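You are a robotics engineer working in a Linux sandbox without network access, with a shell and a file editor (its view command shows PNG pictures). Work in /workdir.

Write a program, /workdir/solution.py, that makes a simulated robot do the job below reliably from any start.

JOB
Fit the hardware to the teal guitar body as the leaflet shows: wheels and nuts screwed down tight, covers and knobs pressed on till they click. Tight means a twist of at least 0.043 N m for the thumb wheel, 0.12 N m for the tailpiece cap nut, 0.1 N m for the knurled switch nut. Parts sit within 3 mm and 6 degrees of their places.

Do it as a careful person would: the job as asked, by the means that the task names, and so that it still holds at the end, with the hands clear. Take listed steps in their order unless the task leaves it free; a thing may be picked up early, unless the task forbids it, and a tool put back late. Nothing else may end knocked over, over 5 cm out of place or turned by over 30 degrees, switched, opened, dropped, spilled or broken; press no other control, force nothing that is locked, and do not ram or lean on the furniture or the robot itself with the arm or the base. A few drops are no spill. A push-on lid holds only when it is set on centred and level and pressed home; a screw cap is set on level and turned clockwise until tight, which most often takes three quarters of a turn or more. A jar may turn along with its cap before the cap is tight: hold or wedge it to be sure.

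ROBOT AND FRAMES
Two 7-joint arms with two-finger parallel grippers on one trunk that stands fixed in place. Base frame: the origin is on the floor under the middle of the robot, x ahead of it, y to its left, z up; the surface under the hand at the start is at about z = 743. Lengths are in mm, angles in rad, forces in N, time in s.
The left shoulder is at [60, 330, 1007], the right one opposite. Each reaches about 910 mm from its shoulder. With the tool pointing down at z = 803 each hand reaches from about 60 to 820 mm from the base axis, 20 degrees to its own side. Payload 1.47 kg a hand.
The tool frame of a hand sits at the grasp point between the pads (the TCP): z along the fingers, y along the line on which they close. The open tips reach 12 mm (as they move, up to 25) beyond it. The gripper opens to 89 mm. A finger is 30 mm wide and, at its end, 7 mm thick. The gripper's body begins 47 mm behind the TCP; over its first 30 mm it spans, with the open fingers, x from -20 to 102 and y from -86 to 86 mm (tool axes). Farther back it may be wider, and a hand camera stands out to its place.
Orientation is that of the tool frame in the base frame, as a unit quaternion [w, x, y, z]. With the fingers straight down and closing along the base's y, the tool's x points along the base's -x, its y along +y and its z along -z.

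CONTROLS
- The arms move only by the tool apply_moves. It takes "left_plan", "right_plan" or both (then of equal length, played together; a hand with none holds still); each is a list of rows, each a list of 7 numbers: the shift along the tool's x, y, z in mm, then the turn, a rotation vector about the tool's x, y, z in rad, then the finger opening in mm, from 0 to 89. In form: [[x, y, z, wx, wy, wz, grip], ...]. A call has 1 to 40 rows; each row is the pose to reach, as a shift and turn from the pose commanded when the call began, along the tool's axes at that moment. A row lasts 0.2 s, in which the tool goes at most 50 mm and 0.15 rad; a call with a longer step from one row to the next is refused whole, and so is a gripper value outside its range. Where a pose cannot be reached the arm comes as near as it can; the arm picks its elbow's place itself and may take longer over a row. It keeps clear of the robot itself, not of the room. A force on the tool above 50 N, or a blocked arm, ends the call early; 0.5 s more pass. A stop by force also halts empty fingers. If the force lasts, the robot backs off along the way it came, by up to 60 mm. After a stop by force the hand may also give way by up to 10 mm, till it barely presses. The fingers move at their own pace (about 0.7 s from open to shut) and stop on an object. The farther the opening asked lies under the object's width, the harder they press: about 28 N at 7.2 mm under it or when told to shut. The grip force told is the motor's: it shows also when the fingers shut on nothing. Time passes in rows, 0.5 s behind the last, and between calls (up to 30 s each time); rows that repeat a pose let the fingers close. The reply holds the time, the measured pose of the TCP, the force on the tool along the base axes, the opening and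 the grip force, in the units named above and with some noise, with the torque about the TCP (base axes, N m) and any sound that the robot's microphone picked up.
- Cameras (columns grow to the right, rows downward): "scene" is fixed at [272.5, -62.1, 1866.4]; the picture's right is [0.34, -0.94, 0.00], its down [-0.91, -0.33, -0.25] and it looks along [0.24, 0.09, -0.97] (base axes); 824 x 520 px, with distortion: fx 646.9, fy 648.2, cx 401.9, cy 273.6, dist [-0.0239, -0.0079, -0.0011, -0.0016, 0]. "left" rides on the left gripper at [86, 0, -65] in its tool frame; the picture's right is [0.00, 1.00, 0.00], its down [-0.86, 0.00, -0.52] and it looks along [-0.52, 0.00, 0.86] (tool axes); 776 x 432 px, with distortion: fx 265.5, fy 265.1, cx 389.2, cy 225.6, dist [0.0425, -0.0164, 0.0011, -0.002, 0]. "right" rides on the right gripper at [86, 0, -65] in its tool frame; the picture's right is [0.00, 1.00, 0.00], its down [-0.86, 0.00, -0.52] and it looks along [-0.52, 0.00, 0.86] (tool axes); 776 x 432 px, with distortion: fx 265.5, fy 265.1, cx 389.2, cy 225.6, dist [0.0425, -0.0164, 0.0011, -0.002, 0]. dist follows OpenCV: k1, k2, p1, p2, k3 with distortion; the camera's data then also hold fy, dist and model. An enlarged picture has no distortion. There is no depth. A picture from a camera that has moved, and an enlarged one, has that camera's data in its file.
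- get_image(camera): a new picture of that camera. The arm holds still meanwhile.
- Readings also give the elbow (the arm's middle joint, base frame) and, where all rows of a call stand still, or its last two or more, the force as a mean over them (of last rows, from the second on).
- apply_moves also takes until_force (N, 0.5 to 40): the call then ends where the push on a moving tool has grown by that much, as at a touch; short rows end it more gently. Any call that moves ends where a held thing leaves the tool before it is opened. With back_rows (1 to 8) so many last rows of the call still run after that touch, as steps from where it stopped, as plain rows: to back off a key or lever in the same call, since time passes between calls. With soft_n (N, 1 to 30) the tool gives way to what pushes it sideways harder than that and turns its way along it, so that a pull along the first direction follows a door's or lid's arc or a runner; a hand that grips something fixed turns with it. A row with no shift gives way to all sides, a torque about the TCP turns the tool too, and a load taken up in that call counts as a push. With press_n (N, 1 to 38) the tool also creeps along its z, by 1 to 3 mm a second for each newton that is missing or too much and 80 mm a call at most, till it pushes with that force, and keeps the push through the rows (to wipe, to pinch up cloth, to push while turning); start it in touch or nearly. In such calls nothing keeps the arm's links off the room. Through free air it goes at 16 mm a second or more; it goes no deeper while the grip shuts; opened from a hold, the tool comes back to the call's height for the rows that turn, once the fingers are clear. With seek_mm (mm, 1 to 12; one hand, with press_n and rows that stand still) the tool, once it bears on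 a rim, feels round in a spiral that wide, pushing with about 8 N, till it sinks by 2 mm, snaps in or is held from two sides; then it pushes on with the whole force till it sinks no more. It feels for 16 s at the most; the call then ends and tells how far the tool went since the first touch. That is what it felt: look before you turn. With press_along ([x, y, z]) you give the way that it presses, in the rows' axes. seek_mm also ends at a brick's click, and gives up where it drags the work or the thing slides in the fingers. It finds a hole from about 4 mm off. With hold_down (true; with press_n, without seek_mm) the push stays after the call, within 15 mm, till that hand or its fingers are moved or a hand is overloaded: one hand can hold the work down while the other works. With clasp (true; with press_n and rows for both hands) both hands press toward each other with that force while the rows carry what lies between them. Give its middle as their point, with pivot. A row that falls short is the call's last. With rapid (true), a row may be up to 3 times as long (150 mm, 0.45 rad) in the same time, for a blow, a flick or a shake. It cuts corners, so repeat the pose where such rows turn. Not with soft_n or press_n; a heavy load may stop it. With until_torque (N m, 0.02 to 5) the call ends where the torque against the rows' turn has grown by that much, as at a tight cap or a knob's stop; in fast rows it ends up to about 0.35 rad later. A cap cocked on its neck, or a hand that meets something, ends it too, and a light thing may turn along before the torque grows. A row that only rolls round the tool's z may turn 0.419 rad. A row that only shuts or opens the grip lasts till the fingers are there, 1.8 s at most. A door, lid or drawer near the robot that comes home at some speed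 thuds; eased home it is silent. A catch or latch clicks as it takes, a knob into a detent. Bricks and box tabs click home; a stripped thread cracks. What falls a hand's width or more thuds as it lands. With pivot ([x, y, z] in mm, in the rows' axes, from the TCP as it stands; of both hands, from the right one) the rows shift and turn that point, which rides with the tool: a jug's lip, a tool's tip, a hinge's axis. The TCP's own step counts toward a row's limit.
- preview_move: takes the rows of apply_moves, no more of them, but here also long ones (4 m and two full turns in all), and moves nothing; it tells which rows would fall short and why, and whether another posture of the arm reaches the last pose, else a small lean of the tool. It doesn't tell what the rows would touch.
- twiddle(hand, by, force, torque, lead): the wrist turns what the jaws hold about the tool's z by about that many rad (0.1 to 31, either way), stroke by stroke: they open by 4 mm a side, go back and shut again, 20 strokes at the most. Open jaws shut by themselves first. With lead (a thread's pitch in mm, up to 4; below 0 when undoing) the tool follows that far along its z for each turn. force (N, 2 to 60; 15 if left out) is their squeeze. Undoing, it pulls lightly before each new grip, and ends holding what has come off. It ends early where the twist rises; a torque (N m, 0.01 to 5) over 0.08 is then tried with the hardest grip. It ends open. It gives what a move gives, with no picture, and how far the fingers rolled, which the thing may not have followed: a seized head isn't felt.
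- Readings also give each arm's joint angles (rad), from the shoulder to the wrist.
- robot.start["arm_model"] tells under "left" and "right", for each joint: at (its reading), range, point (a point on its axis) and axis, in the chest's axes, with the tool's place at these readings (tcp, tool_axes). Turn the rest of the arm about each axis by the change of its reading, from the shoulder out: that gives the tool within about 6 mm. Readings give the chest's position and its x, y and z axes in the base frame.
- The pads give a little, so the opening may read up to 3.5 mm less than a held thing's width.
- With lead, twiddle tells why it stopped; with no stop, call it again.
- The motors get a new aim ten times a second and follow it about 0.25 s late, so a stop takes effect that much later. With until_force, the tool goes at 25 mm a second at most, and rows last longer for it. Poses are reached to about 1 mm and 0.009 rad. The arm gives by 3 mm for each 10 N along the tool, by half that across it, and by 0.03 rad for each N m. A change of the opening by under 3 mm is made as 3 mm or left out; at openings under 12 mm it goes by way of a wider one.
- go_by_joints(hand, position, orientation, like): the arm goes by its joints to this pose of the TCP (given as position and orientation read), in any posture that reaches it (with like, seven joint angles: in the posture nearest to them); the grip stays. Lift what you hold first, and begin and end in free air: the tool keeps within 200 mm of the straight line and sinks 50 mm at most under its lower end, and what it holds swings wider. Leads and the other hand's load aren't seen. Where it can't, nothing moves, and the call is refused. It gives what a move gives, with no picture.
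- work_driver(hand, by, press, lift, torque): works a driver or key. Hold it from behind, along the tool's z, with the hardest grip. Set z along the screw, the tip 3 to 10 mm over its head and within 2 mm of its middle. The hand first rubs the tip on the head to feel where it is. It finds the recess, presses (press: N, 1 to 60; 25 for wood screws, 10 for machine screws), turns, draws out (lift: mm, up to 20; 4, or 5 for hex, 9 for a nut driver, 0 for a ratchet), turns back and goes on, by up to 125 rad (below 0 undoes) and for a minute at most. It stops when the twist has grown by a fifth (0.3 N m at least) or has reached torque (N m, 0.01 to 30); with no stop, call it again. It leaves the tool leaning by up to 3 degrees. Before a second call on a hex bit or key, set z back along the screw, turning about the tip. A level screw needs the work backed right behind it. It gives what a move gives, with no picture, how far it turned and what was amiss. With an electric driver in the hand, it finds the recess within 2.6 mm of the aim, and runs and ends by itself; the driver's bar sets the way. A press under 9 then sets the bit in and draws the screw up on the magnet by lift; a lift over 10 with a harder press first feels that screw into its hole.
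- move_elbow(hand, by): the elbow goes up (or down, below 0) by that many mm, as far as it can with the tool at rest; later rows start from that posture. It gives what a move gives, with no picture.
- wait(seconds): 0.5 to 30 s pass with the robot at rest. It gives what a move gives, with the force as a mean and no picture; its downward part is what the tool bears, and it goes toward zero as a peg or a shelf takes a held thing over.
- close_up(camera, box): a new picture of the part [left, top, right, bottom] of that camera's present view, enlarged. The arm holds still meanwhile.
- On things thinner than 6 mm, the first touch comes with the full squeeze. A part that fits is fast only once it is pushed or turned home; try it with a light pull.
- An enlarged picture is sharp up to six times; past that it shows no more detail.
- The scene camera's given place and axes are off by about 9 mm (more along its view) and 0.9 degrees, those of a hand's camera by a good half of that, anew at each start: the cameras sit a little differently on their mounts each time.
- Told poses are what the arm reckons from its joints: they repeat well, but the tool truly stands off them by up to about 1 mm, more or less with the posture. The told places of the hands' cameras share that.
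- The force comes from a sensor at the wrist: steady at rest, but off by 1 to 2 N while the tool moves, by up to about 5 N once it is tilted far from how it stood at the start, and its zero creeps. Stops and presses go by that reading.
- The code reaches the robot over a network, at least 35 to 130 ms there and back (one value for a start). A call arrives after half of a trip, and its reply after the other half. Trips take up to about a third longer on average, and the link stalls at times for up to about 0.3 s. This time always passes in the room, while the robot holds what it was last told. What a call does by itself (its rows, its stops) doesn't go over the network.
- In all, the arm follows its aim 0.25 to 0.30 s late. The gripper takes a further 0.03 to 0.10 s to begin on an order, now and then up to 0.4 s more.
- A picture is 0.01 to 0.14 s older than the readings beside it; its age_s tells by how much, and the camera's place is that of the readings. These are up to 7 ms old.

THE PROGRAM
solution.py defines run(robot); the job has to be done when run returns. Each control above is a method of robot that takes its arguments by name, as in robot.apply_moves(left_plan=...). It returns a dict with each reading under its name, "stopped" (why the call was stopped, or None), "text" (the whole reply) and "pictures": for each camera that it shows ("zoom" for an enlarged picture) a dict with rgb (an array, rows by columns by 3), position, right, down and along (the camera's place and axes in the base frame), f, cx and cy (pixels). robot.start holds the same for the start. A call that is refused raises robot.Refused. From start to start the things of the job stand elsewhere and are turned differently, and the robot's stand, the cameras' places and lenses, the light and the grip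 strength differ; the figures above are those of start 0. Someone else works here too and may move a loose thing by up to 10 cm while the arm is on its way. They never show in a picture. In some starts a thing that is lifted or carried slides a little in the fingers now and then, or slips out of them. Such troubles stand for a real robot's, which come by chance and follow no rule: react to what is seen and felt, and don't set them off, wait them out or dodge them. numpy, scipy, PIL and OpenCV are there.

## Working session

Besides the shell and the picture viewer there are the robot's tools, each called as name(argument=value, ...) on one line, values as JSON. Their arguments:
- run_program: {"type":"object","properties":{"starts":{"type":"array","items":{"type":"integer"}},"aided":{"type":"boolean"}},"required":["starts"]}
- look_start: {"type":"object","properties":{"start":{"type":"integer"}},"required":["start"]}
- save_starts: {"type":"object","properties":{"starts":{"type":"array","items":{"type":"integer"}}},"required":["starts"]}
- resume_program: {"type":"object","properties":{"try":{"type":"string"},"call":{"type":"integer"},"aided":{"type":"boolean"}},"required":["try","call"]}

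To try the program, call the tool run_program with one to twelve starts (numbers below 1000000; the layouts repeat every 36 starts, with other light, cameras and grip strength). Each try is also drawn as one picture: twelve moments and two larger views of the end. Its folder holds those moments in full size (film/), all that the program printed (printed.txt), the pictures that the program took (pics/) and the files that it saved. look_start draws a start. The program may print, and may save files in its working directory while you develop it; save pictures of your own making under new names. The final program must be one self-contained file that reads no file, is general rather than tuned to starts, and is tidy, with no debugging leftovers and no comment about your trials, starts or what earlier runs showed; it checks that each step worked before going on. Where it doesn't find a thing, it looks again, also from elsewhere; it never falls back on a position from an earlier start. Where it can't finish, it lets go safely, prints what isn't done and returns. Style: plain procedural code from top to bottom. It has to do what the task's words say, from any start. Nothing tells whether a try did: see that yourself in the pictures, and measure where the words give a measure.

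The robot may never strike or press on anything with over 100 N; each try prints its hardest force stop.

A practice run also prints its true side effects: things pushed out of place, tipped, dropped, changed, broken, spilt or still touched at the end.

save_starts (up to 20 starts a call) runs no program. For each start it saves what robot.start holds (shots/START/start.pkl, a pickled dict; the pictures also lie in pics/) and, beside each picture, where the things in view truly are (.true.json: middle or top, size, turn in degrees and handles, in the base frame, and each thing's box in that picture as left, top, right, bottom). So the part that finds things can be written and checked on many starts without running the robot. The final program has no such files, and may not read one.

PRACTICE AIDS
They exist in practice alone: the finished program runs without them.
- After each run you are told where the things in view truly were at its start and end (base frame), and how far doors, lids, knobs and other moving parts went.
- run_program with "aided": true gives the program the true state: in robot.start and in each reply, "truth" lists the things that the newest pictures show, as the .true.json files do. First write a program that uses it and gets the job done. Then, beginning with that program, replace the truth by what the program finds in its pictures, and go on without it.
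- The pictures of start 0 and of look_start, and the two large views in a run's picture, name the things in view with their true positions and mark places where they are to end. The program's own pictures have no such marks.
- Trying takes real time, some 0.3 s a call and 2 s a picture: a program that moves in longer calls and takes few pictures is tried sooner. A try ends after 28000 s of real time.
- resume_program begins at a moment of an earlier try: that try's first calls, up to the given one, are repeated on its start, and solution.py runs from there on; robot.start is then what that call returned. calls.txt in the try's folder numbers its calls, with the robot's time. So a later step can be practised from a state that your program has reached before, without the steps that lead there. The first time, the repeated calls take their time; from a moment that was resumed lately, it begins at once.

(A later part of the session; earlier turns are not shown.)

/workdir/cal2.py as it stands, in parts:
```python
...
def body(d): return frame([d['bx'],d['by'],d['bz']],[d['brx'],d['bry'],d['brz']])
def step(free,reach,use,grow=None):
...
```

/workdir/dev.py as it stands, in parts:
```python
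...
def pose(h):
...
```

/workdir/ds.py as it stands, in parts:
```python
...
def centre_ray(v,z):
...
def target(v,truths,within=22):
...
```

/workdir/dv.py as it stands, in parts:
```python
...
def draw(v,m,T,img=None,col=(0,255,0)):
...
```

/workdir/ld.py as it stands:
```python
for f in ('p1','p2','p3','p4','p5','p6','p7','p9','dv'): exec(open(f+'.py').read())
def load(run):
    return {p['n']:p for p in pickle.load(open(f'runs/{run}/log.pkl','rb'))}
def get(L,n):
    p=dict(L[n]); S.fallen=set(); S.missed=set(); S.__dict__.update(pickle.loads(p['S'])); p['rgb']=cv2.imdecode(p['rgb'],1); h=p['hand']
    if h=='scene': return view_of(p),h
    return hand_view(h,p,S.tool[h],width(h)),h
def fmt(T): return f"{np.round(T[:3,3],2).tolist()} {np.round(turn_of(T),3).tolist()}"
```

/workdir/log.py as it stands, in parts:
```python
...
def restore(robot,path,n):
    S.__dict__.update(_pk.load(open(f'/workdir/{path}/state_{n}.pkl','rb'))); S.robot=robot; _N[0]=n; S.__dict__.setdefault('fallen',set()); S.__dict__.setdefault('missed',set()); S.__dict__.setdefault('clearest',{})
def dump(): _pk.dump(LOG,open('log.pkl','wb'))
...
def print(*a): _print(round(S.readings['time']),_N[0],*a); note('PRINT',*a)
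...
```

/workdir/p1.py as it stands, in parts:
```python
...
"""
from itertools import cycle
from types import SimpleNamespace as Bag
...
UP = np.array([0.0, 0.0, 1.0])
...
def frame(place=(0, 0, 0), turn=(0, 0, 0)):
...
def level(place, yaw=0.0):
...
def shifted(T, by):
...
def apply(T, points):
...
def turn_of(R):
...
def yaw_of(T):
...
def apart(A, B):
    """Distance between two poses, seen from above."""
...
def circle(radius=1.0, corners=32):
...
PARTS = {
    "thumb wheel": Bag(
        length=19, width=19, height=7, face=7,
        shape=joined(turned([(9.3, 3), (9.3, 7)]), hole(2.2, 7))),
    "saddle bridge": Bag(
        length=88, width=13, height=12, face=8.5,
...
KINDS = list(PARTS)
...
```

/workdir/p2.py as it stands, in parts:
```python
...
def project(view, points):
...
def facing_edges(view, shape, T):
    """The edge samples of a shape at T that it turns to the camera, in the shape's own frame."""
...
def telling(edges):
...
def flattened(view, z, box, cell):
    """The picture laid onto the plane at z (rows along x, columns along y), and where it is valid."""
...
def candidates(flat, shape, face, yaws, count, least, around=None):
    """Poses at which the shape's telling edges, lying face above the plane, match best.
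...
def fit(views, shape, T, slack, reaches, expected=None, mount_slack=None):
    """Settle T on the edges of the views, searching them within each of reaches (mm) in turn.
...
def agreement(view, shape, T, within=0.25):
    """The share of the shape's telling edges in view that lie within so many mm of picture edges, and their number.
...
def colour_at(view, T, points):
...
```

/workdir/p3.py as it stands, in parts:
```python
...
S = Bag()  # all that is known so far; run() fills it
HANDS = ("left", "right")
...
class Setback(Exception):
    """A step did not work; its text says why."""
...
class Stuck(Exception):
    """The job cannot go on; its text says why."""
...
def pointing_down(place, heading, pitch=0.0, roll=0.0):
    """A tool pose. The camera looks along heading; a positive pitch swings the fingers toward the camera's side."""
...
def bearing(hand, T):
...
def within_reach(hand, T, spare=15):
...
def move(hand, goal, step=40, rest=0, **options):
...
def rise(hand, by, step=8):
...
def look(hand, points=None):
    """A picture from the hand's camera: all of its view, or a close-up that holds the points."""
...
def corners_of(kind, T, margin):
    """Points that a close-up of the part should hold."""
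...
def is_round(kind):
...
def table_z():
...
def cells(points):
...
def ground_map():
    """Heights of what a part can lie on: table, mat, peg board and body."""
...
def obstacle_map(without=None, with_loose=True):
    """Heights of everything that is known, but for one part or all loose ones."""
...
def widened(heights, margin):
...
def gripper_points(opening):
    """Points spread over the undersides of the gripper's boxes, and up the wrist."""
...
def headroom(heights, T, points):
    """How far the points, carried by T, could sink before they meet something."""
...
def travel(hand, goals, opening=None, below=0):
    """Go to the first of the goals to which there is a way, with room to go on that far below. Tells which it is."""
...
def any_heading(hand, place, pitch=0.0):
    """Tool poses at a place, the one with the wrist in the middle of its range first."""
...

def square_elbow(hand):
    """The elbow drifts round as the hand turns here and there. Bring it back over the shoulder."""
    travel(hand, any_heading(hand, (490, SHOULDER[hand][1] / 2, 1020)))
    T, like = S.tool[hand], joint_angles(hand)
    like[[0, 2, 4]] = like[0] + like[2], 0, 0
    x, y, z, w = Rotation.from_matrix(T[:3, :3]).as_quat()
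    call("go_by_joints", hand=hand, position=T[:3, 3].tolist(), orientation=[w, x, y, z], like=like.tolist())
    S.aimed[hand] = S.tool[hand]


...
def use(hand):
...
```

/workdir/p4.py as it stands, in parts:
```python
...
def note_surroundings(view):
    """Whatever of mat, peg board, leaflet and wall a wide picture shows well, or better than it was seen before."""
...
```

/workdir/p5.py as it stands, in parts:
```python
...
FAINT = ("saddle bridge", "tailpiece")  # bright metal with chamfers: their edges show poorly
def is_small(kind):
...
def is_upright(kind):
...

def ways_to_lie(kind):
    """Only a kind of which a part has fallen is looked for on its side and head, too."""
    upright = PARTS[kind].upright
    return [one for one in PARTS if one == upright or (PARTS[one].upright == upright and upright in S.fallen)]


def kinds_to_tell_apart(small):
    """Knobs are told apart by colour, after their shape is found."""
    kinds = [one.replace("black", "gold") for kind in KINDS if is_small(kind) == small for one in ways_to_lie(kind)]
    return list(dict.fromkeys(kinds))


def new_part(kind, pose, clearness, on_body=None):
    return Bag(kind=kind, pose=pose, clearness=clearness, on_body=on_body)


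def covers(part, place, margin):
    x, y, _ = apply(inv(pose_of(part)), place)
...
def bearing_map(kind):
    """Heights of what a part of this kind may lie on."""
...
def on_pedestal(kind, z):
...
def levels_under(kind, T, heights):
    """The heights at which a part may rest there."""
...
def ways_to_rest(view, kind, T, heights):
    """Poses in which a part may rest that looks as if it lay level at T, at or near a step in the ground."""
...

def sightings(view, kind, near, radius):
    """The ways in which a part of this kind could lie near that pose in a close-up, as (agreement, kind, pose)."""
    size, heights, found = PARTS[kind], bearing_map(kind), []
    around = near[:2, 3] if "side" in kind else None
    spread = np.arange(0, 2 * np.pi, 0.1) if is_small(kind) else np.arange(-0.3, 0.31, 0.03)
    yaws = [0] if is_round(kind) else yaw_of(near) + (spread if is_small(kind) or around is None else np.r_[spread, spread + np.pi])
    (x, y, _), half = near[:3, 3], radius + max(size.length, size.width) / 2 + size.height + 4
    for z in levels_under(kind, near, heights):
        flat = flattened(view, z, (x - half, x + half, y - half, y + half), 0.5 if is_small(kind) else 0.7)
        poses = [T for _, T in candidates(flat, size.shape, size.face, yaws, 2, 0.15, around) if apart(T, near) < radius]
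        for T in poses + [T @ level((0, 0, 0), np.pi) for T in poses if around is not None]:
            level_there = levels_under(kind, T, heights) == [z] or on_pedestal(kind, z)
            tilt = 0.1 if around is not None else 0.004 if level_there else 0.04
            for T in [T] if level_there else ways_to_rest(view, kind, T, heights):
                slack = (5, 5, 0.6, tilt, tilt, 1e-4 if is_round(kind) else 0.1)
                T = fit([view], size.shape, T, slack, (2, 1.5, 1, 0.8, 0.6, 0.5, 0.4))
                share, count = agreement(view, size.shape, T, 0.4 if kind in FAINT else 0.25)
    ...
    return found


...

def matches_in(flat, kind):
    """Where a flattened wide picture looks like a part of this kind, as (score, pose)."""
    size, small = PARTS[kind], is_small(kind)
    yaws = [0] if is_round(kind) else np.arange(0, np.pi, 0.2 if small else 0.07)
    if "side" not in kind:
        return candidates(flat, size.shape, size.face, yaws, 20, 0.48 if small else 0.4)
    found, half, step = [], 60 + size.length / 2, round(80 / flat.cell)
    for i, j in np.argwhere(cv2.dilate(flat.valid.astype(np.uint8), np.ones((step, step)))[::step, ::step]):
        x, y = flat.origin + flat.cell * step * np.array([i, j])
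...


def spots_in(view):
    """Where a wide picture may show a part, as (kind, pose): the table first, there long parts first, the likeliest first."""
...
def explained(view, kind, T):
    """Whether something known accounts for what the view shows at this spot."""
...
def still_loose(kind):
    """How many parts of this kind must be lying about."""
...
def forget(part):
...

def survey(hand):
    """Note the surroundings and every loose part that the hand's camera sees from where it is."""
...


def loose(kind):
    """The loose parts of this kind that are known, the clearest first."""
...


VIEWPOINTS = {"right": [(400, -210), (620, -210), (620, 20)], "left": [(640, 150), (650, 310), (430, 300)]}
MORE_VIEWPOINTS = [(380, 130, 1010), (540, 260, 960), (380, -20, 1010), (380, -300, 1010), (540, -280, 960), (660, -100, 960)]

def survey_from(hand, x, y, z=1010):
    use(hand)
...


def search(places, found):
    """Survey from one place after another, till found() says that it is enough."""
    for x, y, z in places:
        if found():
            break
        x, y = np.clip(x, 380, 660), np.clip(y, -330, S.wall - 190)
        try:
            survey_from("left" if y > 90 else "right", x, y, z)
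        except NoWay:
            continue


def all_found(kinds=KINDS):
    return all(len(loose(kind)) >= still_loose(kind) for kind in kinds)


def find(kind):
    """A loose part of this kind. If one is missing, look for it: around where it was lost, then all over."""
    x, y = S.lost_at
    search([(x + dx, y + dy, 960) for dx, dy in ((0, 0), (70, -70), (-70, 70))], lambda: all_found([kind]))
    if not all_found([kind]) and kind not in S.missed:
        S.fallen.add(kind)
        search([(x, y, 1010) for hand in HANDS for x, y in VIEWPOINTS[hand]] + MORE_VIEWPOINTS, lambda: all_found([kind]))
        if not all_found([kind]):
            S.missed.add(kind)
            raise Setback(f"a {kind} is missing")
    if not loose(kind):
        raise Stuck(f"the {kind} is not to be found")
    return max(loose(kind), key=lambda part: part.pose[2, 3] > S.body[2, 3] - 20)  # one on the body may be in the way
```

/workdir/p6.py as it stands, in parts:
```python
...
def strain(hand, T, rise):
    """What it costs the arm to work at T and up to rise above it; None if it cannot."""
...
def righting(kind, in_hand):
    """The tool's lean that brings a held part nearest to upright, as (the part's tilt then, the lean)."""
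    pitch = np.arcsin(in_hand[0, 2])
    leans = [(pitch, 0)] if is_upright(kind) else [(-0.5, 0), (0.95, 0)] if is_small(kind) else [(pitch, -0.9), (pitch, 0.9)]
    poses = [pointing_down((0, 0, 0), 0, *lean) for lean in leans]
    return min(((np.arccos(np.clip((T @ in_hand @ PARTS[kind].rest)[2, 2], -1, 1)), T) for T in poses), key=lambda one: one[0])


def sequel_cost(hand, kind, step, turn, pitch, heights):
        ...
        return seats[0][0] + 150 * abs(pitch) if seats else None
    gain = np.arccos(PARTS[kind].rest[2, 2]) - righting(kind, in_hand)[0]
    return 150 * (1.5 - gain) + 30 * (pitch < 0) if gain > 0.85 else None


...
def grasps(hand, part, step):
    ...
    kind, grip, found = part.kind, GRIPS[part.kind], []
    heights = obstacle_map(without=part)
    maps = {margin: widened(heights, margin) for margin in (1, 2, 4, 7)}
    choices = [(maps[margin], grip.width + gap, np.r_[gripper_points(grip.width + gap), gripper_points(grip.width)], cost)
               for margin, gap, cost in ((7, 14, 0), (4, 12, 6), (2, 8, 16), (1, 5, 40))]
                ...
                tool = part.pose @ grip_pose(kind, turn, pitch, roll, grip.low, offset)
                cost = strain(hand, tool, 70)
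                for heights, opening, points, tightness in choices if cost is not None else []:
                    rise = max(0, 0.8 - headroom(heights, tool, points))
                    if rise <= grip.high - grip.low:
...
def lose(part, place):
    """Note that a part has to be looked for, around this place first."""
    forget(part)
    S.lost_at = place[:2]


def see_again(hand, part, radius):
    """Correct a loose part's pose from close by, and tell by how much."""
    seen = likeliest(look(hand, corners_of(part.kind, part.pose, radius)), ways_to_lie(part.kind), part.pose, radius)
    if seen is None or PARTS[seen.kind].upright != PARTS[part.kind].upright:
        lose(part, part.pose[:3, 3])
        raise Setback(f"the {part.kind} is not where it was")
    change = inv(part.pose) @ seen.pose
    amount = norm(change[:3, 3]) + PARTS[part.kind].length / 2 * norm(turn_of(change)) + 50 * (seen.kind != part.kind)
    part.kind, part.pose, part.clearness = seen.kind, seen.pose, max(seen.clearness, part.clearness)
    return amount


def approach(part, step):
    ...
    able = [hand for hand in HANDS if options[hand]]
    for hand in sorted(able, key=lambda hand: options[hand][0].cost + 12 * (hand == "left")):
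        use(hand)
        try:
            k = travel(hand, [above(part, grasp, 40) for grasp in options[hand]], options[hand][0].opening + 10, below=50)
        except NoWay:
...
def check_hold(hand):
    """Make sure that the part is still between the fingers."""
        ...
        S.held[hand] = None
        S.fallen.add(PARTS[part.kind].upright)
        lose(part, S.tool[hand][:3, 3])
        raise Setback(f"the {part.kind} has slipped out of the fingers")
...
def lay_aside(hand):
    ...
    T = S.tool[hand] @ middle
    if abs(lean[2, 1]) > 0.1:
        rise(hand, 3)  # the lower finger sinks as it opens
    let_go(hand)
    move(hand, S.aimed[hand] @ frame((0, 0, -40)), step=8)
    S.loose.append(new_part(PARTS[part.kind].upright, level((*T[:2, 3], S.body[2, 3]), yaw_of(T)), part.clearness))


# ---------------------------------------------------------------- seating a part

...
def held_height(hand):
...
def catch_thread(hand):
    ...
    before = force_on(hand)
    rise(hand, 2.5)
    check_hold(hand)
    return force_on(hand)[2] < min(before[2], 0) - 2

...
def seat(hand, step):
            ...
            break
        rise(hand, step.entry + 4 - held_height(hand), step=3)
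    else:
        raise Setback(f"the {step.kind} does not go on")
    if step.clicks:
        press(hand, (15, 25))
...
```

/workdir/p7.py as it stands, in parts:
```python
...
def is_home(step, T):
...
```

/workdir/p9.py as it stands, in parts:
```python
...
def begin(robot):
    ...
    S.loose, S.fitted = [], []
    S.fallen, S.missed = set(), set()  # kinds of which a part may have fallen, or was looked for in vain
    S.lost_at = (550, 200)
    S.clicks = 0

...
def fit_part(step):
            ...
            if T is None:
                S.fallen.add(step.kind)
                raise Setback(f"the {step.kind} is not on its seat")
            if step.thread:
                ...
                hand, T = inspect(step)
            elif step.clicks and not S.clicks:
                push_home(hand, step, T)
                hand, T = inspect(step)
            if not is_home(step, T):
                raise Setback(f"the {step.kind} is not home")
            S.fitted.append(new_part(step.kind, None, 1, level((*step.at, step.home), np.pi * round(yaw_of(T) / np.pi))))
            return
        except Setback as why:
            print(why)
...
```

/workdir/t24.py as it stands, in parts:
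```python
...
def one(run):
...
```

```bash
cd /workdir && cat > ed1.py <<'EOF'
import re
s=open('p5.py').read()
def rep(a,b,cnt=1):
    global s
    assert s.count(a)>=1,a
    s=s.replace(a,b,cnt)
a=s.index('def ways_to_lie'); b=s.index('def new_part')
s=s[:a]+'''def kinds_to_tell_apart(small):
    """The kinds that may be lying about; if a part has gone missing, on its side and head, too.

    Knobs are told apart by colour, after their shape is found.
    """
    kinds = [kind.replace("black", "gold") for kind, part in PARTS.items()
             if is_small(kind) == small and still_loose(part.upright) and (is_upright(kind) or part.upright in S.fallen)]
    return list(dict.fromkeys(kinds))


'''+s[b:]
a=s.index('def sightings'); b=s.index('def matches_in')
s=s[:a]+'''def clearness(view, kind, T):
    """How well a close-up shows a part at T. What a busy background would match by chance does not count."""
    shape, within = PARTS[kind].shape, 0.4 if kind in FAINT else 0.25
    share, count = agreement(view, shape, T, within)
    if share > 0.4:
        chance = np.median([agreement(view, shape, T @ frame((*off, 0)), within)[0] for off in circle(2.6, 5)])
        share -= max(0, chance - 0.25)
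    return share * min(1, count / 0.6 / max(1, len(telling(facing_edges(view, shape, T)))))


def settled(views, kind, T, lift, tilt):
    """A part's pose settled on close-ups, as (clearness, kind, pose). It may lie that much higher or more tilted."""
    slack = (5, 5, lift, tilt, tilt, 1e-4 if is_round(kind) else 0.1)
    T = fit(views, PARTS[kind].shape, T, slack, (2, 1.5, 1, 0.8, 0.6, 0.5, 0.4))
    return np.mean([clearness(view, kind, T) for view in views]), kind, T


def sightings(view, kind, near, radius, any_way):
    """The ways in which a part of this kind could lie near that pose in a close-up, as (clearness, kind, pose).

    A part on its side is turned about as at that pose, unless it may lie any way round.
    """
    size, heights, found = PARTS[kind], bearing_map(kind), []
    around = near[:2, 3] if "side" in kind else None
    any_way = any_way and around is not None
    yaws = [0] if is_round(kind) else np.arange(0, 2 * np.pi, 0.1) if any_way else yaw_of(near) + np.arange(-0.3, 0.31, 0.03)
    (x, y, _), half = near[:3, 3], radius + max(size.length, size.width) / 2 + size.height + 4
    for z in levels_under(kind, near, heights):
        flat = flattened(view, z, (x - half, x + half, y - half, y + half), 0.5 if is_small(kind) else 0.7)
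        poses = [T for _, T in candidates(flat, size.shape, size.face, yaws, 2, 0.15, around) if apart(T, near) < radius]
        for T in poses + [T @ level((0, 0, 0), np.pi) for T in poses if any_way]:
            level_there = levels_under(kind, T, heights) == [z] or on_pedestal(kind, z)
            tilt = 0.1 if around is not None else 0.004 if level_there else 0.04
            found += [settled([view], kind, T, 0.6, tilt) for T in ([T] if level_there else ways_to_rest(view, kind, T, heights))]
    return found


def likeliest(views, found):
    """The part that the best of some sightings stands for; None if it is not clear enough."""
    share, kind, T = max(found, key=lambda one: one[0], default=(0, None, None))
    if share < 0.52:
        return None
    if "knob" in kind:
        spots = np.c_[circle(10.5 if is_round(kind) else 4), np.full(32, PARTS[kind].height - 0.6)]
        red, _, blue = np.median([colour_at(view, T, spots) for view in views], axis=0)
        kind = ("gold " if (red - blue) / (red + blue + 20) > 0.38 else "black ") + kind.split(" ", 1)[1]
    return new_part(kind, T, share)


def in_sight(heights, place, eye):
    return headroom(heights, np.eye(4), np.linspace(place, eye, 80)) > 0


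def hand_for(place):
    return "left" if place[1] > 90 else "right"


def views_around(part):
    """Close-ups of a loose part from up to three sides."""
    middle = apply(part.pose, PARTS[part.kind].height / 2 * UP)
    hand, ground, heights, views = hand_for(middle), ground_map(), widened(obstacle_map(), 10), []
    ahead, points = bearing(hand, part.pose) + np.pi, gripper_points(89)
    use(hand)
    for turns in ((2.1, 1.7, 1.3, 0.9), (0, 0.4, -0.4), (-2.1, -1.7, -1.3, -0.9)):
        goals = [pointing_down(middle, ahead + turn, pitch) @ frame((0, 0, -75)) for pitch in (0, 0.3, -0.3, 0.6) for turn in turns]
        goals = [shifted(T, max(0, 15 - headroom(heights, T, points)) * UP) for T in goals]
        goals = [T for T in goals if within_reach(hand, T) and T[2, 3] < middle[2] + 160
                 and in_sight(ground, middle + 2 * UP, (T @ S.mount[hand])[:3, 3])]
        try:
            travel(hand, goals, opening=89)
        except NoWay:
            continue
        views.append(look(hand, corners_of(part.kind, part.pose, 18)))
    return views


def examine(part):
    """From one side, a fallen part is easily mistaken. Look at it from several, and note what is there, if anything."""
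    views, guesses = views_around(part), []
    forget(part)
    for view in views:
        for kind in kinds_to_tell_apart(is_small(part.kind)):
            guesses += sorted(sightings(view, kind, part.pose, 20, True), key=lambda one: -one[0])[:2]
    seen = likeliest(views, [settled(views, kind, T, 1.5, 0.1) for share, kind, T in guesses if share > 0.4])
    if seen is not None and not is_known(seen):
        S.loose.append(seen)


'''+s[b:]
rep('''    found, half, step = [], 60 + size.length / 2, round(80 / flat.cell)''','''    found, half, step = [], 70, round(80 / flat.cell)''')
rep('''    size, small = PARTS[kind], is_small(kind)
    yaws = [0] if is_round(kind) else np.arange(0, np.pi, 0.2 if small else 0.07)
''','''    size, small = PARTS[kind], is_small(kind)
    yaws = [0] if is_round(kind) else np.arange(0, np.pi, 0.2 if small else 0.07)
''')
a=s.index('def survey(hand)'); b=s.index('def loose(kind)')
s=s[:a]+'''def is_known(part):
    return any(covers(one, part.pose[:3, 3], 0) for one in S.loose + S.fitted)


def survey(hand):
    """Note the surroundings and every loose part that the hand's camera sees from where it is."""
    view = look(hand)
    note_surroundings(view)
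    spots, finds = [], []
    for kind, T in spots_in(view):
        if not explained(view, kind, T) and not any(small == is_small(kind) and apart(T, there) < 14 for small, there in spots):
            spots.append((is_small(kind), T))
            close = look(hand, corners_of(kind, T, 14))
            found = [sightings(close, one, T, 16, True) for one in kinds_to_tell_apart(is_small(kind))]
            part = likeliest([close], sum(found, []))
            if part is not None and not is_known(part):
                S.loose.append(part)
                finds.append(part)
    for part in finds if S.fallen else []:
        examine(part)
    for kind in KINDS:
        for part in loose(kind)[still_loose(kind):]:
            if part.clearness < 0.75 or not is_upright(part.kind):
                forget(part)


'''+s[b:]
a=s.index('def survey_from')
s=s[:a]+'''def search(places, found):
    """Survey from one place after another, till found() says that it is enough."""
    for x, y, z in places:
        if found():
            break
        place = np.clip(x, 380, 660), np.clip(y, -330, S.wall - 190), z
        hand = hand_for(place)
        use(hand)
        try:
            travel(hand, any_heading(hand, place, pitch=0.3), opening=89)
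        except NoWay:
            continue
        survey(hand)


def all_found(kinds=KINDS):
    return all(len(loose(kind)) >= still_loose(kind) for kind in kinds)


def find(kind):
    """A loose part of this kind. If one is missing, look for it: around where it was lost, then all over."""
    if not all_found([kind]) and not S.searched_in_vain:
        S.fallen.add(kind)
        x, y = S.lost_at
        places = [(x + dx, y + dy, 960) for dx, dy in ((0, 0), (70, -70), (-70, 70))]
        places += [(x, y, 1010) for hand in HANDS for x, y in VIEWPOINTS[hand]] + MORE_VIEWPOINTS
        search(places, lambda: all_found([kind]))
        if not all_found([kind]):
            S.searched_in_vain = True
            raise Setback(f"a {kind} is missing")
    if not loose(kind):
        raise Stuck(f"the {kind} is not to be found")
    return max(loose(kind), key=lambda part: part.pose[2, 3] > S.body[2, 3] - 20)  # one on the body may be in the way
'''
open('p5.py','w').write(s)
EOF
python ed1.py; cat t17.py t24.py
```

```text
exec(open('ld.py').read())
ims=[]
for run in sys.argv[1:]:
    L=load(run)
    for n,p in L.items():
        if p['tag'].startswith('look<show') and p['f']>400:
            v,h=get(L,n); c=v.camera; ray=c[:3,:3]@np.r_[(v.size/2-v.centre)/v.f,1]; P=c[:3,3]+ray*(S.body[2,3]+6-c[2,3])/ray[2]
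            t=min(p['truth'],key=lambda t:norm(np.array(t['centre'])-P))
            if t['tilt']<20: continue
            S.fallen=set(KINDS); near=level((*t['centre'][:2],S.body[2,3]))
            found=sorted([o for k in kinds_to_tell_apart(True) for o in sightings(v,k,near,14)],key=lambda o:-o[0])
            best={}
            for o in found: best.setdefault(o[1],o)
            print(run,n,t['name'],t['centre'],t['tilt'],t['yaw'],[(k,round(o[0],2)) for k,o in list(best.items())[:4]],fmt(found[0][2]))
            im=draw(v,PARTS[found[0][1]].shape,found[0][2]); x0=(im.shape[1]-432)//2
            ims+= [lite(v.rgb)[:,x0:x0+432],im[:,x0:x0+432]]; cv2.putText(ims[-1],f'{run} {n}',(5,20),0,.6,(0,255,255),1)
while len(ims)%4: ims.append(0*ims[0])
cv2.imwrite('tmp/a.png',np.vstack([np.hstack(ims[i:i+4]) for i in range(0,len(ims),4)]))
# replay the survey close-ups: classification and pose error
exec(open('ld.py').read()); exec(open('ds.py').read())
from multiprocessing import Pool
import time
def one(run):
    out=[]
    for name,v,tr in survey_views(run):
        t=target(v,tr)
        small_view=v.f>1200
        if t is not None and t['name'] in NAMES:
            kind,T=true_pose(t); near=level((*centre_ray(v,t['centre'][2])[:2],T[2,3]),yaw_of(T)); 
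            if apart(near,T)>14: continue
            t0=time.time(); p=likeliest(v,kinds_to_tell_apart(is_small(kind)),near,16)
            err=None if p is None else (p.pose[:3,3]+PARTS[p.kind].height/2*p.pose[:3,2]-t['centre']).round(1).tolist()
            out.append(('T',run,name,kind,None if p is None else p.kind,None if p is None else round(p.clearness,2),err,t['tilt'],None if p is None else round(np.degrees(tilt_of(p.pose))),round(time.time()-t0,2)))
        elif target(v,tr,45) is None:
            for z in (table_z(),S.body[2,3]):
                near=level((*centre_ray(v,z+8)[:2],z))
                if abs(ground_map()[tuple(cells(near[:3,3]))]-z)>20: continue
                p=likeliest(v,kinds_to_tell_apart(True),near,16) if v.f>1400 else max((likeliest(v,kinds_to_tell_apart(False),near@level((0,0,0),a),16) for a in (0,.6,1.2,1.57,2.1,2.6)),key=lambda p:p.clearness if p else 0)
                out.append(('F',run,name,None if p is None else (p.kind,round(p.clearness,2),p.pose[:3,3].round().tolist())))
    return out
if __name__=='__main__':
    R=sum(Pool(2).map(one,sys.argv[1:]),[])
    T=[r for r in R if r[0]=='T']
    print(len(T),'targets; mean time',np.mean([r[-1] for r in T]))
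    for k in KINDS: print(k,sum(r[3]==k for r in T),np.percentile([r[5] or 0 for r in T if r[3]==k],[0,10,50]).round(2))
    for r in T:
        if r[3]!=r[4] or norm(r[6])>3.5 or abs(r[7]-r[8])>3 or r[5]<.6: print(r[1:])
    F=[r for r in R if r[0]=='F']; print(len(F),'empty')
    for r in F:
        if r[3]: print(r[1:])
```

```bash
cd /workdir && cat > ed2.py <<'EOF'
def edit(f,pairs):
    s=open(f).read()
    for a,b in pairs:
        assert s.count(a)==1,(f,a,s.count(a))
        s=s.replace(a,b)
    open(f,'w').write(s)
EOF
cat > ed3.py <<'EOF'
from ed2 import edit
edit('p6.py',[
('''    pitch = np.arcsin(in_hand[0, 2])
    leans = [(pitch, 0)] if is_upright(kind) else [(-0.5, 0), (0.95, 0)] if is_small(kind) else [(pitch, -0.9), (pitch, 0.9)]
    poses = [pointing_down((0, 0, 0), 0, *lean) for lean in leans]
''','''    poses = [pointing_down((0, 0, 0), 0, pitch) for pitch in ([np.arcsin(in_hand[0, 2])] if is_upright(kind) else [-0.5, 0.95])]
'''),
('''    gain = np.arccos(PARTS[kind].rest[2, 2]) - righting(kind, in_hand)[0]
    return 150 * (1.5 - gain) + 30 * (pitch < 0) if gain > 0.85 else None
''','''    gain = np.arccos(PARTS[kind].rest[2, 2]) - righting(kind, in_hand)[0]
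    return 150 * (1.5 - gain) + 30 * (pitch < 0)
'''),
('''    heights = obstacle_map(without=part)
    maps = {margin: widened(heights, margin) for margin in (1, 2, 4, 7)}
''','''    around, top = obstacle_map(without=part), apply(part.pose, PARTS[kind].face * UP)
    maps = {margin: widened(around, margin) for margin in (1, 2, 4, 7)}
'''),
('''                cost = strain(hand, tool, 70)
                for heights, opening, points, tightness in choices if cost is not None else []:
''','''                if (cost := strain(hand, tool, 70)) is None:
                    continue
                cost += 100 * (not in_sight(around, top + 2 * UP, (tool @ S.mount[hand])[:3, 3] + 10 * UP))
                for heights, opening, points, tightness in choices:
'''),
('''    S.lost_at = place[:2]
''','''    S.lost_at, S.searched_in_vain = place[:2], False
'''),
('''    seen = likeliest(look(hand, corners_of(part.kind, part.pose, radius)), ways_to_lie(part.kind), part.pose, radius)
    if seen is None or PARTS[seen.kind].upright != PARTS[part.kind].upright:
''','''    view = look(hand, corners_of(part.kind, part.pose, radius))
    share, kind, T = settled([view], part.kind, part.pose, 0.6, 0.04)  # it may lean on something that is not on the map
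    seen = likeliest([view], [(share - 0.1, kind, T)] + sightings(view, part.kind, part.pose, radius, False))
    if seen is None or seen.kind != part.kind:
'''),
('''    amount = norm(change[:3, 3]) + PARTS[part.kind].length / 2 * norm(turn_of(change)) + 50 * (seen.kind != part.kind)
    part.kind, part.pose, part.clearness = seen.kind, seen.pose, max(seen.clearness, part.clearness)
    return amount
''','''    part.pose, part.clearness = seen.pose, max(seen.clearness, part.clearness)
    return norm(change[:3, 3]) + PARTS[part.kind].length / 2 * norm(turn_of(change))
'''),
('''    for hand in sorted(able, key=lambda hand: options[hand][0].cost + 12 * (hand == "left")):
        use(hand)
        try:
            k = travel(''','''    able.sort(key=lambda hand: options[hand][0].cost + 12 * (hand == "left"))
    for swing, hand in product((None, 0, 0.35, -0.3), able):
        use(hand)
        try:
            if swing is not None:
                swing_elbow(hand, swing)
            k = travel('''),
('''        S.fallen.add(PARTS[part.kind].upright)
        lose(''','''        lose('''),
('''    if abs(lean[2, 1]) > 0.1:
        rise(hand, 3)  # the lower finger sinks as it opens
''',''),
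('''    S.loose.append(new_part(PARTS[part.kind].upright, level((*T[:2, 3], S.body[2, 3]), yaw_of(T)), part.clearness))
''','''    S.loose.append(new_part(PARTS[part.kind].upright, level((*T[:2, 3], S.body[2, 3]), yaw_of(T)), part.clearness))
    if not is_upright(part.kind):
        examine(S.loose[-1])
'''),
('''    rise(hand, 2.5)
    check_hold(hand)
''','''    rise(hand, 2.5 + 0.5 * max(0, before[2]))
    check_hold(hand)
'''),
('''        rise(hand, step.entry + 4 - held_height(hand), step=3)
    else:
        raise Setback(f"the {step.kind} does not go on")
''','''        if move(hand, shifted(S.aimed[hand], (step.entry + 4 - held_height(hand)) * UP), 3, until_force=12)["stopped"]:
            break  # the seat holds it after all
    else:
        raise Setback(f"the {step.kind} does not go on")
    check_hold(hand)
'''),
])
edit('p3.py',[
('''def square_elbow(hand):
    """The elbow drifts round as the hand turns here and there. Bring it back over the shoulder."""
''','''def swing_elbow(hand, swing):
    """The elbow drifts round as the hand turns here and there. Bring it back over the shoulder, or that far beside."""
'''),
('''    like[[0, 2, 4]] = like[0] + like[2], 0, 0
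''','''    like[[0, 2, 4]] = like[0] + like[2] - swing, swing, 0
'''),
('''        square_elbow(hand)
''','''        swing_elbow(hand, 0)
'''),
])
edit('p1.py',[('from itertools import cycle','from itertools import cycle, product')])
edit('p9.py',[
('''    S.fallen, S.missed = set(), set()  # kinds of which a part may have fallen, or was looked for in vain
    S.lost_at = (550, 200)
''','''    S.fallen = set()  # the kinds of which a part has gone missing, and may have fallen over
    S.lost_at, S.searched_in_vain = (550, 200), False
'''),
('''                S.fallen.add(step.kind)
''',''),
('''            if not is_home(step, T):
                raise''','''            if not is_home(step, T):
                if T is not None and not step.thread:  # it is to be taken off and set on anew
                    S.loose.append(new_part(step.kind, S.body @ T, 1))
                    maybe_seated = False
                raise'''),
('''            elif step.clicks and not S.clicks:
''','''            elif step.clicks and not (S.clicks and is_home(step, T)):
'''),
])
edit('log.py',[("S.__dict__.setdefault('missed',set())","S.__dict__.setdefault('searched_in_vain',False)")])
EOF
python ed3.py && cat > t35.py <<'EOF'
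# chance level of true parts and of phantoms in logged survey / see_again close-ups
exec(open('ld.py').read()); exec(open('ds.py').read())
for run in sys.argv[1:]:
    L=load(run); rows=[]
    for n,p in L.items():
        if p['f']<400 or not ('see_again' in p['tag'] or 'survey' in p['tag']): continue
        v,h=get(L,n); 
        if not S.fallen: continue
        tr=[t for m in L if abs(m-n)<6 for t in L[m]['truth'] or []]
        t=target(v,tr,25)
        best=None
        for z in (table_z(),S.body[2,3]):
            near=level((*centre_ray(v,z+8)[:2],z))
            if abs(ground_map()[tuple(cells(near[:3,3]))]-z)>20: continue
            for k in kinds_to_tell_apart(True):
                for o in sightings(v,k,near,16,True):
                    raw=agreement(v,PARTS[k].shape,o[2])[0]
                    if best is None or o[0]>best[0]: best=(*o,raw)
        if best and best[3]>0.48:
            ch=np.median([agreement(v,PARTS[best[1]].shape,best[2]@frame((*off,0)))[0] for off in circle(2.6,5)])
            print(run,n,p['tag'][5:14],t and (t['name'],t['tilt']),best[1],round(best[0],2),'raw',round(best[3],2),'chance',round(ch,2),best[2][:3,3].round(),flush=True)
EOF
export OMP_NUM_THREADS=1; (timeout 550 python t35.py 031_start19 > tmp/o1.txt 2>&1 &) ; timeout 550 python t35.py 031_start15 031_start17 > tmp/o2.txt 2>&1; sleep 5; cat tmp/o1.txt tmp/o2.txt | cut -c1-150 | head -120
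```

```text
031_start19 400 survey<su ('tailpiece cap nut', 90) cap nut on its side 0.51 raw 0.51 chance 0.18 [493. 132. 742.]
031_start19 459 survey<su None cap nut on its side 0.55 raw 0.55 chance 0.13 [319. 103. 739.]
031_start19 460 survey<su ('tailpiece cap nut', 90) cap nut on its side 0.51 raw 0.51 chance 0.17 [493. 135. 742.]
031_start19 465 survey<su None cap nut on its side 0.5 raw 0.5 chance 0.11 [319. 103. 739.]
031_start19 470 survey<su ('knurled switch nut', 0) switch nut 0.83 raw 0.83 chance 0.13 [571. 187. 753.]
031_start17 416 see_again ('switch ring', 0) switch ring 1.0 raw 1.0 chance 0.12 [545. 287. 755.]
031_start17 418 see_again ('switch ring', 0) switch ring 0.91 raw 0.91 chance 0.12 [545. 288. 755.]
031_start17 439 see_again ('knurled switch nut', 0) switch nut 0.88 raw 0.88 chance 0.13 [540. 237. 753.]
031_start17 441 see_again ('knurled switch nut', 0) switch nut 0.9 raw 0.9 chance 0.1 [540. 238. 753.]
031_start17 651 see_again ('black knob', 0) gold knob 0.97 raw 0.97 chance 0.08 [742. 361. 740.]
031_start17 653 see_again ('black knob', 0) gold knob 0.95 raw 0.95 chance 0.06 [742. 361. 740.]
031_start17 685 see_again ('gold knob', 0) gold knob 1.0 raw 1.0 chance 0.07 [539. 358. 740.]
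031_start17 687 see_again ('gold knob', 0) gold knob 0.97 raw 0.97 chance 0.07 [539. 358. 740.]
031_start17 711 see_again ('black knob', 0) gold knob 0.98 raw 0.98 chance 0.06 [345. 233. 740.]
031_start17 713 see_again ('black knob', 0) gold knob 0.92 raw 0.92 chance 0.08 [345. 232. 740.]
031_start17 736 see_again ('gold knob', 0) gold knob 1.0 raw 1.0 chance 0.08 [393. 222. 740.]
031_start17 738 see_again ('gold knob', 0) gold knob 0.97 raw 0.97 chance 0.09 [393. 223. 740.]
```

```bash
cd /workdir && sleep 45; pgrep -f t35.py; cat tmp/o1.txt | cut -c1-150; grep -n "approach\|see_again \|PRINT" runs/031_start19/trace.txt | tail -42 | cut -c1-170
```

```text
7575
7577
031_start19 400 survey<su ('tailpiece cap nut', 90) cap nut on its side 0.51 raw 0.51 chance 0.18 [493. 132. 742.]
031_start19 459 survey<su None cap nut on its side 0.55 raw 0.55 chance 0.13 [319. 103. 739.]
031_start19 460 survey<su ('tailpiece cap nut', 90) cap nut on its side 0.51 raw 0.51 chance 0.17 [493. 135. 742.]
031_start19 465 survey<su None cap nut on its side 0.5 raw 0.5 chance 0.11 [319. 103. 739.]
031_start19 470 survey<su ('knurled switch nut', 0) switch nut 0.83 raw 0.83 chance 0.13 [571. 187. 753.]
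031_start19 488 survey<su None cap nut on its side 0.54 raw 0.54 chance 0.09 [ 577. -115.  778.]
031_start19 491 see_again ('tailpiece cap nut', 90) cap nut on its side 0.52 raw 0.52 chance 0.17 [493. 134. 743.]
031_start19 493 see_again ('tailpiece cap nut', 90) cap nut 0.73 raw 0.76 chance 0.28 [494. 132. 742.]
031_start19 500 see_again ('tailpiece cap nut', 90) cap nut 0.72 raw 0.73 chance 0.26 [494. 134. 742.]
031_start19 502 see_again ('tailpiece cap nut', 90) cap nut 0.66 raw 0.66 chance 0.25 [494. 136. 742.]
031_start19 505 see_again ('tailpiece cap nut', 90) cap nut 0.9 raw 0.9 chance 0.14 [493. 139. 742.]
031_start19 507 see_again ('tailpiece cap nut', 90) cap nut on its side 0.87 raw 0.87 chance 0.12 [494. 133. 744.]
031_start19 514 see_again ('tailpiece cap nut', 90) cap nut 0.69 raw 0.69 chance 0.24 [494. 134. 742.]
031_start19 516 see_again ('tailpiece cap nut', 90) cap nut on its side 0.63 raw 0.65 chance 0.28 [495. 132. 743.]
031_start19 519 see_again ('tailpiece cap nut', 90) cap nut 0.49 raw 0.49 chance 0.24 [495. 132. 742.]
031_start19 544 survey<su None cap nut on its side 0.58 raw 0.58 chance 0.12 [320. 103. 739.]
031_start19 547 survey<su ('tailpiece cap nut', 90) cap nut on its side 0.59 raw 0.59 chance 0.2 [494. 135. 742.]
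031_start19 565 survey<su ('knurled switch nut', 0) switch nut 0.81 raw 0.81 chance 0.15 [571. 187. 753.]
031_start19 566 survey<su None cap nut on its side 0.51 raw 0.51 chance 0.01 [483. 170. 747.]
031_start19 575 survey<su None cap nut on its side 0.54 raw 0.54 chance 0.09 [ 577. -115.  778.]
031_start19 615 survey<su ('tailpiece cap nut', 90) cap nut on its side 0.63 raw 0.63 chance 0.14 [493. 131. 742.]
496:PRINT the cap nut on its side does not lie still
503:895 1328.5 apply_m r travel<approach<take<take_upright [494.6, 131.6, 825.4] F [-0.3, -0.5, 1.0] M [0.08, -0.02, 0.0] w 39.3 hd 1.81 j3/7 0.194 2.231 gap 48 
504:   > approach cap nut on its side right cost 101 pitch 0 opening 28.9 [494.85, 132.03, 742.64] [0.002, -0.006, -1.33]
506:   > see_again cap nut change 62.56 clear 0.94 [494.12, 134.0, 741.61] [-0.302, -0.022, 0.003]
507:897 1335.0 apply_m r travel<approach<take<take_upright [493.0, 143.2, 820.6] F [0.2, -0.8, 1.0] M [0.15, 0.05, -0.01] w 42.0 hd -1.57 j3/7 0.564 -0.443 gap 48 
508:   > approach cap nut right cost 5 pitch 0 opening 30.9 [494.12, 134.0, 741.61] [-0.302, -0.022, 0.003]
510:   > see_again cap nut on its side change 64.67 clear 0.94 [495.04, 131.62, 743.25] [-0.014, -0.012, -1.341]
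511:899 1342.0 apply_m r travel<approach<take<take_upright [494.3, 132.1, 825.1] F [-0.5, -0.3, 0.9] M [0.04, -0.05, 0.0] w 39.3 hd 1.8 j3/7 0.169 2.244 gap 48 
512:   > approach cap nut on its side right cost 97 pitch 0 opening 28.9 [495.04, 131.62, 743.25] [-0.014, -0.012, -1.341]
514:   > see_again cap nut change 63.21 clear 0.94 [493.82, 133.79, 741.63] [-0.28, -0.021, 0.003]
515:901 1348.6 apply_m r travel<approach<take<take_upright [493.1, 142.2, 820.9] F [0.1, -0.8, 1.0] M [0.16, 0.05, 0.0] w 42.0 hd -1.57 j3/7 0.588 -0.433 gap 48 
516:   > approach cap nut right cost 4 pitch 0 opening 30.9 [493.82, 133.79, 741.63] [-0.28, -0.021, 0.003]
518:   > see_again cap nut on its side change 64.58 clear 0.94 [495.2, 131.7, 743.24] [-0.011, -0.009, -1.34]
519:PRINT the cap nut on its side does not lie still
526:907 1358.4 apply_m r travel<approach<take<take_upright [494.9, 131.3, 831.6] F [-0.8, 0.2, 0.4] M [-0.04, -0.09, -0.04] w 41.2 hd 1.81 j3/7 0.325 2.0 gap 48 
527:   > approach cap nut on its side right cost 100 pitch -0.3 opening 30.9 [495.2, 131.7, 743.24] [-0.011, -0.009, -1.34]
529:PRINT the cap nut on its side is not where it was
539:961 1411.7 apply_m l travel<park<use<approach [430.3, 330.8, 1269.3] F [-0.3, -0.1, -0.1] M [-0.01, -0.05, 0.0] w 88.8 hd 3.14 j3/7 0.232 -0.037 gap 46 
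540:962 1416.4 apply_m r travel<approach<take<take_upright [495.3, 130.1, 825.3] F [-0.3, -0.2, 0.5] M [0.03, -0.01, 0.0] w 39.3 hd 1.79 j3/7 0.585 2.372 gap 46 
541:   > approach cap nut on its side right cost 105 pitch 0 opening 28.9 [494.25, 132.71, 742.49] [0.065, 0.073, -1.351]
543:PRINT the cap nut on its side is not where it was
553:1015 1471.2 apply_m l travel<approach<take<take_upright [490.7, 149.2, 826.3] F [0.0, 1.6, -0.1] M [-0.19, 0.0, -0.04] w 41.2 hd 1.8 j3/7 0.087 -2.398 gap 49 
554:   > approach cap nut on its side left cost 40 pitch 0.95 opening 30.9 [493.7, 134.73, 742.49] [0.088, -0.076, 1.799]
556:   > see_again cap nut on its side change 2.41 clear 0.87 [494.76, 133.83, 742.57] [-0.033, 0.022, 1.807]
559:   > see_again cap nut on its side change 25.01 clear 0.93 [494.96, 132.39, 742.71] [0.008, -0.012, -1.332]
560:PRINT the cap nut on its side has moved
570:1026 1492.3 apply_m r travel<approach<take<take_upright [494.4, 131.5, 825.4] F [-0.2, -0.6, 0.3] M [0.1, 0.02, 0.0] w 39.3 hd 1.81 j3/7 -0.14 2.1 gap 56 
571:   > approach cap nut on its side right cost 102 pitch 0 opening 28.9 [494.96, 132.39, 742.71] [0.008, -0.012, -1.332]
573:   > see_again cap nut change 61.96 clear 0.93 [494.07, 133.57, 741.7] [-0.259, -0.01, 0.001]
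574:1028 1499.3 apply_m r travel<approach<take<take_upright [493.4, 140.9, 821.1] F [0.0, -0.7, 0.3] M [0.11, 0.05, -0.01] w 42.0 hd -1.57 j3/7 0.307 -0.524 gap 56 
575:   > approach cap nut right cost 3 pitch 0 opening 30.9 [494.07, 133.57, 741.7] [-0.259, -0.01, 0.001]
577:   > see_again cap nut on its side change 66.87 clear 0.93 [494.66, 133.46, 743.17] [-0.023, 0.02, 1.789]
578:1030 1505.7 apply_m r travel<park<use<approach [430.9, -330.6, 1268.6] F [-0.3, -0.4, 0.4] M [0.07, 0.01, 0.0] w 42.0 hd -3.14 j3/7 -0.049 -0.002 gap 56 
579:1031 1510.5 apply_m l travel<approach<take<take_upright [489.9, 149.3, 826.0] F [-0.2, 1.8, 0.0] M [-0.16, -0.01, -0.03] w 38.4 hd 1.79 j3/7 0.044 -2.525 gap 44 
580:   > approach cap nut on its side left cost 49 pitch 0.95 opening 28.9 [494.66, 133.46, 743.17] [-0.023, 0.02, 1.789]
582:   > see_again cap nut on its side change 24.79 clear 0.93 [494.92, 132.23, 742.6] [0.003, -0.011, -1.332]
583:1033 1516.1 apply_m l travel<park<use<approach [430.9, 329.0, 1271.4] F [-0.1, -0.1, -0.3] M [0.0, -0.03, 0.01] w 38.4 hd 3.14 j3/7 0.443 -0.061 gap 55 
584:1034 1520.6 apply_m r travel<approach<take<take_upright [495.2, 131.0, 823.8] F [-0.4, -0.3, 0.4] M [0.05, -0.02, 0.0] w 39.3 hd 1.81 j3/7 0.284 2.285 gap 55 
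585:   > approach cap nut on its side right cost 99 pitch 0 opening 28.9 [494.92, 132.23, 742.6] [0.003, -0.011, -1.332]
587:   > see_again cap nut change 62.34 clear 0.93 [493.72, 133.82, 741.74] [-0.265, -0.011, 0.001]
588:PRINT the cap nut does not lie still
589:PRINT Stopped: the cap nut could not be fitted. Not fitted: cap nut, switch ring, switch nut, pickup, pickup, cover, cover, black knob, gold knob, black knob, gold kn
```

```bash
cd /workdir && pkill -f t35.py; cat > t36.py <<'EOF'
exec(open('ld.py').read()); exec(open('ds.py').read())
L=load('031_start19'); ims=[]; kind='cap nut on its side'; m=PARTS[kind].shape
T0=frame((494.7,132.5,743.3),(0,0,-1.33))
for n in (400,460,491,519,547,615,514,500):
    v,h=get(L,n); t0=time.time()
    o=max(sightings(v,kind,level((494,134,740)),16,True),key=lambda o:o[0]); dt=time.time()-t0
    r=max((settled([v],kind,shifted(T0,(x,y,0)),.6,.1) for x in (-1,0,1) for y in (-1,0,1)),key=lambda o:o[0])
    print(n,h,round(v.f),round(norm(v.camera[:3,3]-T0[:3,3])),round(o[0],2),fmt(o[2]),'|',round(r[0],2),fmt(r[2]),round(dt,1))
    im=draw(v,m,r[2],draw(v,m,o[2],col=(0,0,255))); c=project(v,apply(T0,(0,0,8))); k=v.f/norm(v.camera[:3,3]-T0[:3,3])*18
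    M=np.array([[200/k,0,200-c[0]*200/k],[0,200/k,200-c[1]*200/k]]); ims.append(cv2.warpAffine(im,M,(400,400)))
cv2.imwrite('tmp/a.png',np.vstack([np.hstack(ims[:4]),np.hstack(ims[4:])]))
EOF
OMP_NUM_THREADS=1 python t36.py
```

```text
400 left 1593 325 0.52 [492.97, 132.04, 742.47] [0.067, 0.009, -3.047] | 0.75 [494.36, 131.33, 743.28] [0.018, 0.0, -1.338] 0.3
460 left 1602 320 0.49 [493.44, 135.15, 742.47] [0.091, -0.075, 1.783] | 0.68 [494.41, 133.1, 743.31] [0.073, 0.078, -1.345] 0.3
491 left 1577 199 0.52 [493.42, 133.99, 742.54] [-0.037, -0.013, -2.878] | 0.81 [494.94, 131.95, 743.38] [-0.011, -0.023, -1.332] 0.3
519 left 1567 198 0.42 [494.91, 131.83, 742.83] [-0.307, 0.11, 0.14] | 0.84 [494.93, 131.97, 743.46] [-0.009, -0.021, -1.325] 0.3
547 left 1602 319 0.6 [493.97, 134.86, 742.46] [0.093, -0.07, 1.797] | 0.65 [494.64, 132.48, 743.29] [0.059, 0.066, -1.348] 0.3
615 left 1610 327 0.59 [496.05, 132.32, 742.49] [0.001, -0.039, 0.286] | 0.69 [493.6, 132.69, 743.25] [0.057, 0.089, -1.308] 0.3
514 right 1518 181 0.43 [492.22, 145.76, 739.7] [0.043, 0.052, -1.408] | 0.44 [495.1, 131.8, 743.34] [-0.027, -0.043, -1.321] 0.5
500 right 1523 182 0.46 [495.04, 132.25, 742.8] [-0.006, -0.018, -1.354] | 0.47 [495.07, 131.88, 743.32] [-0.002, -0.02, -1.323] 0.5
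```

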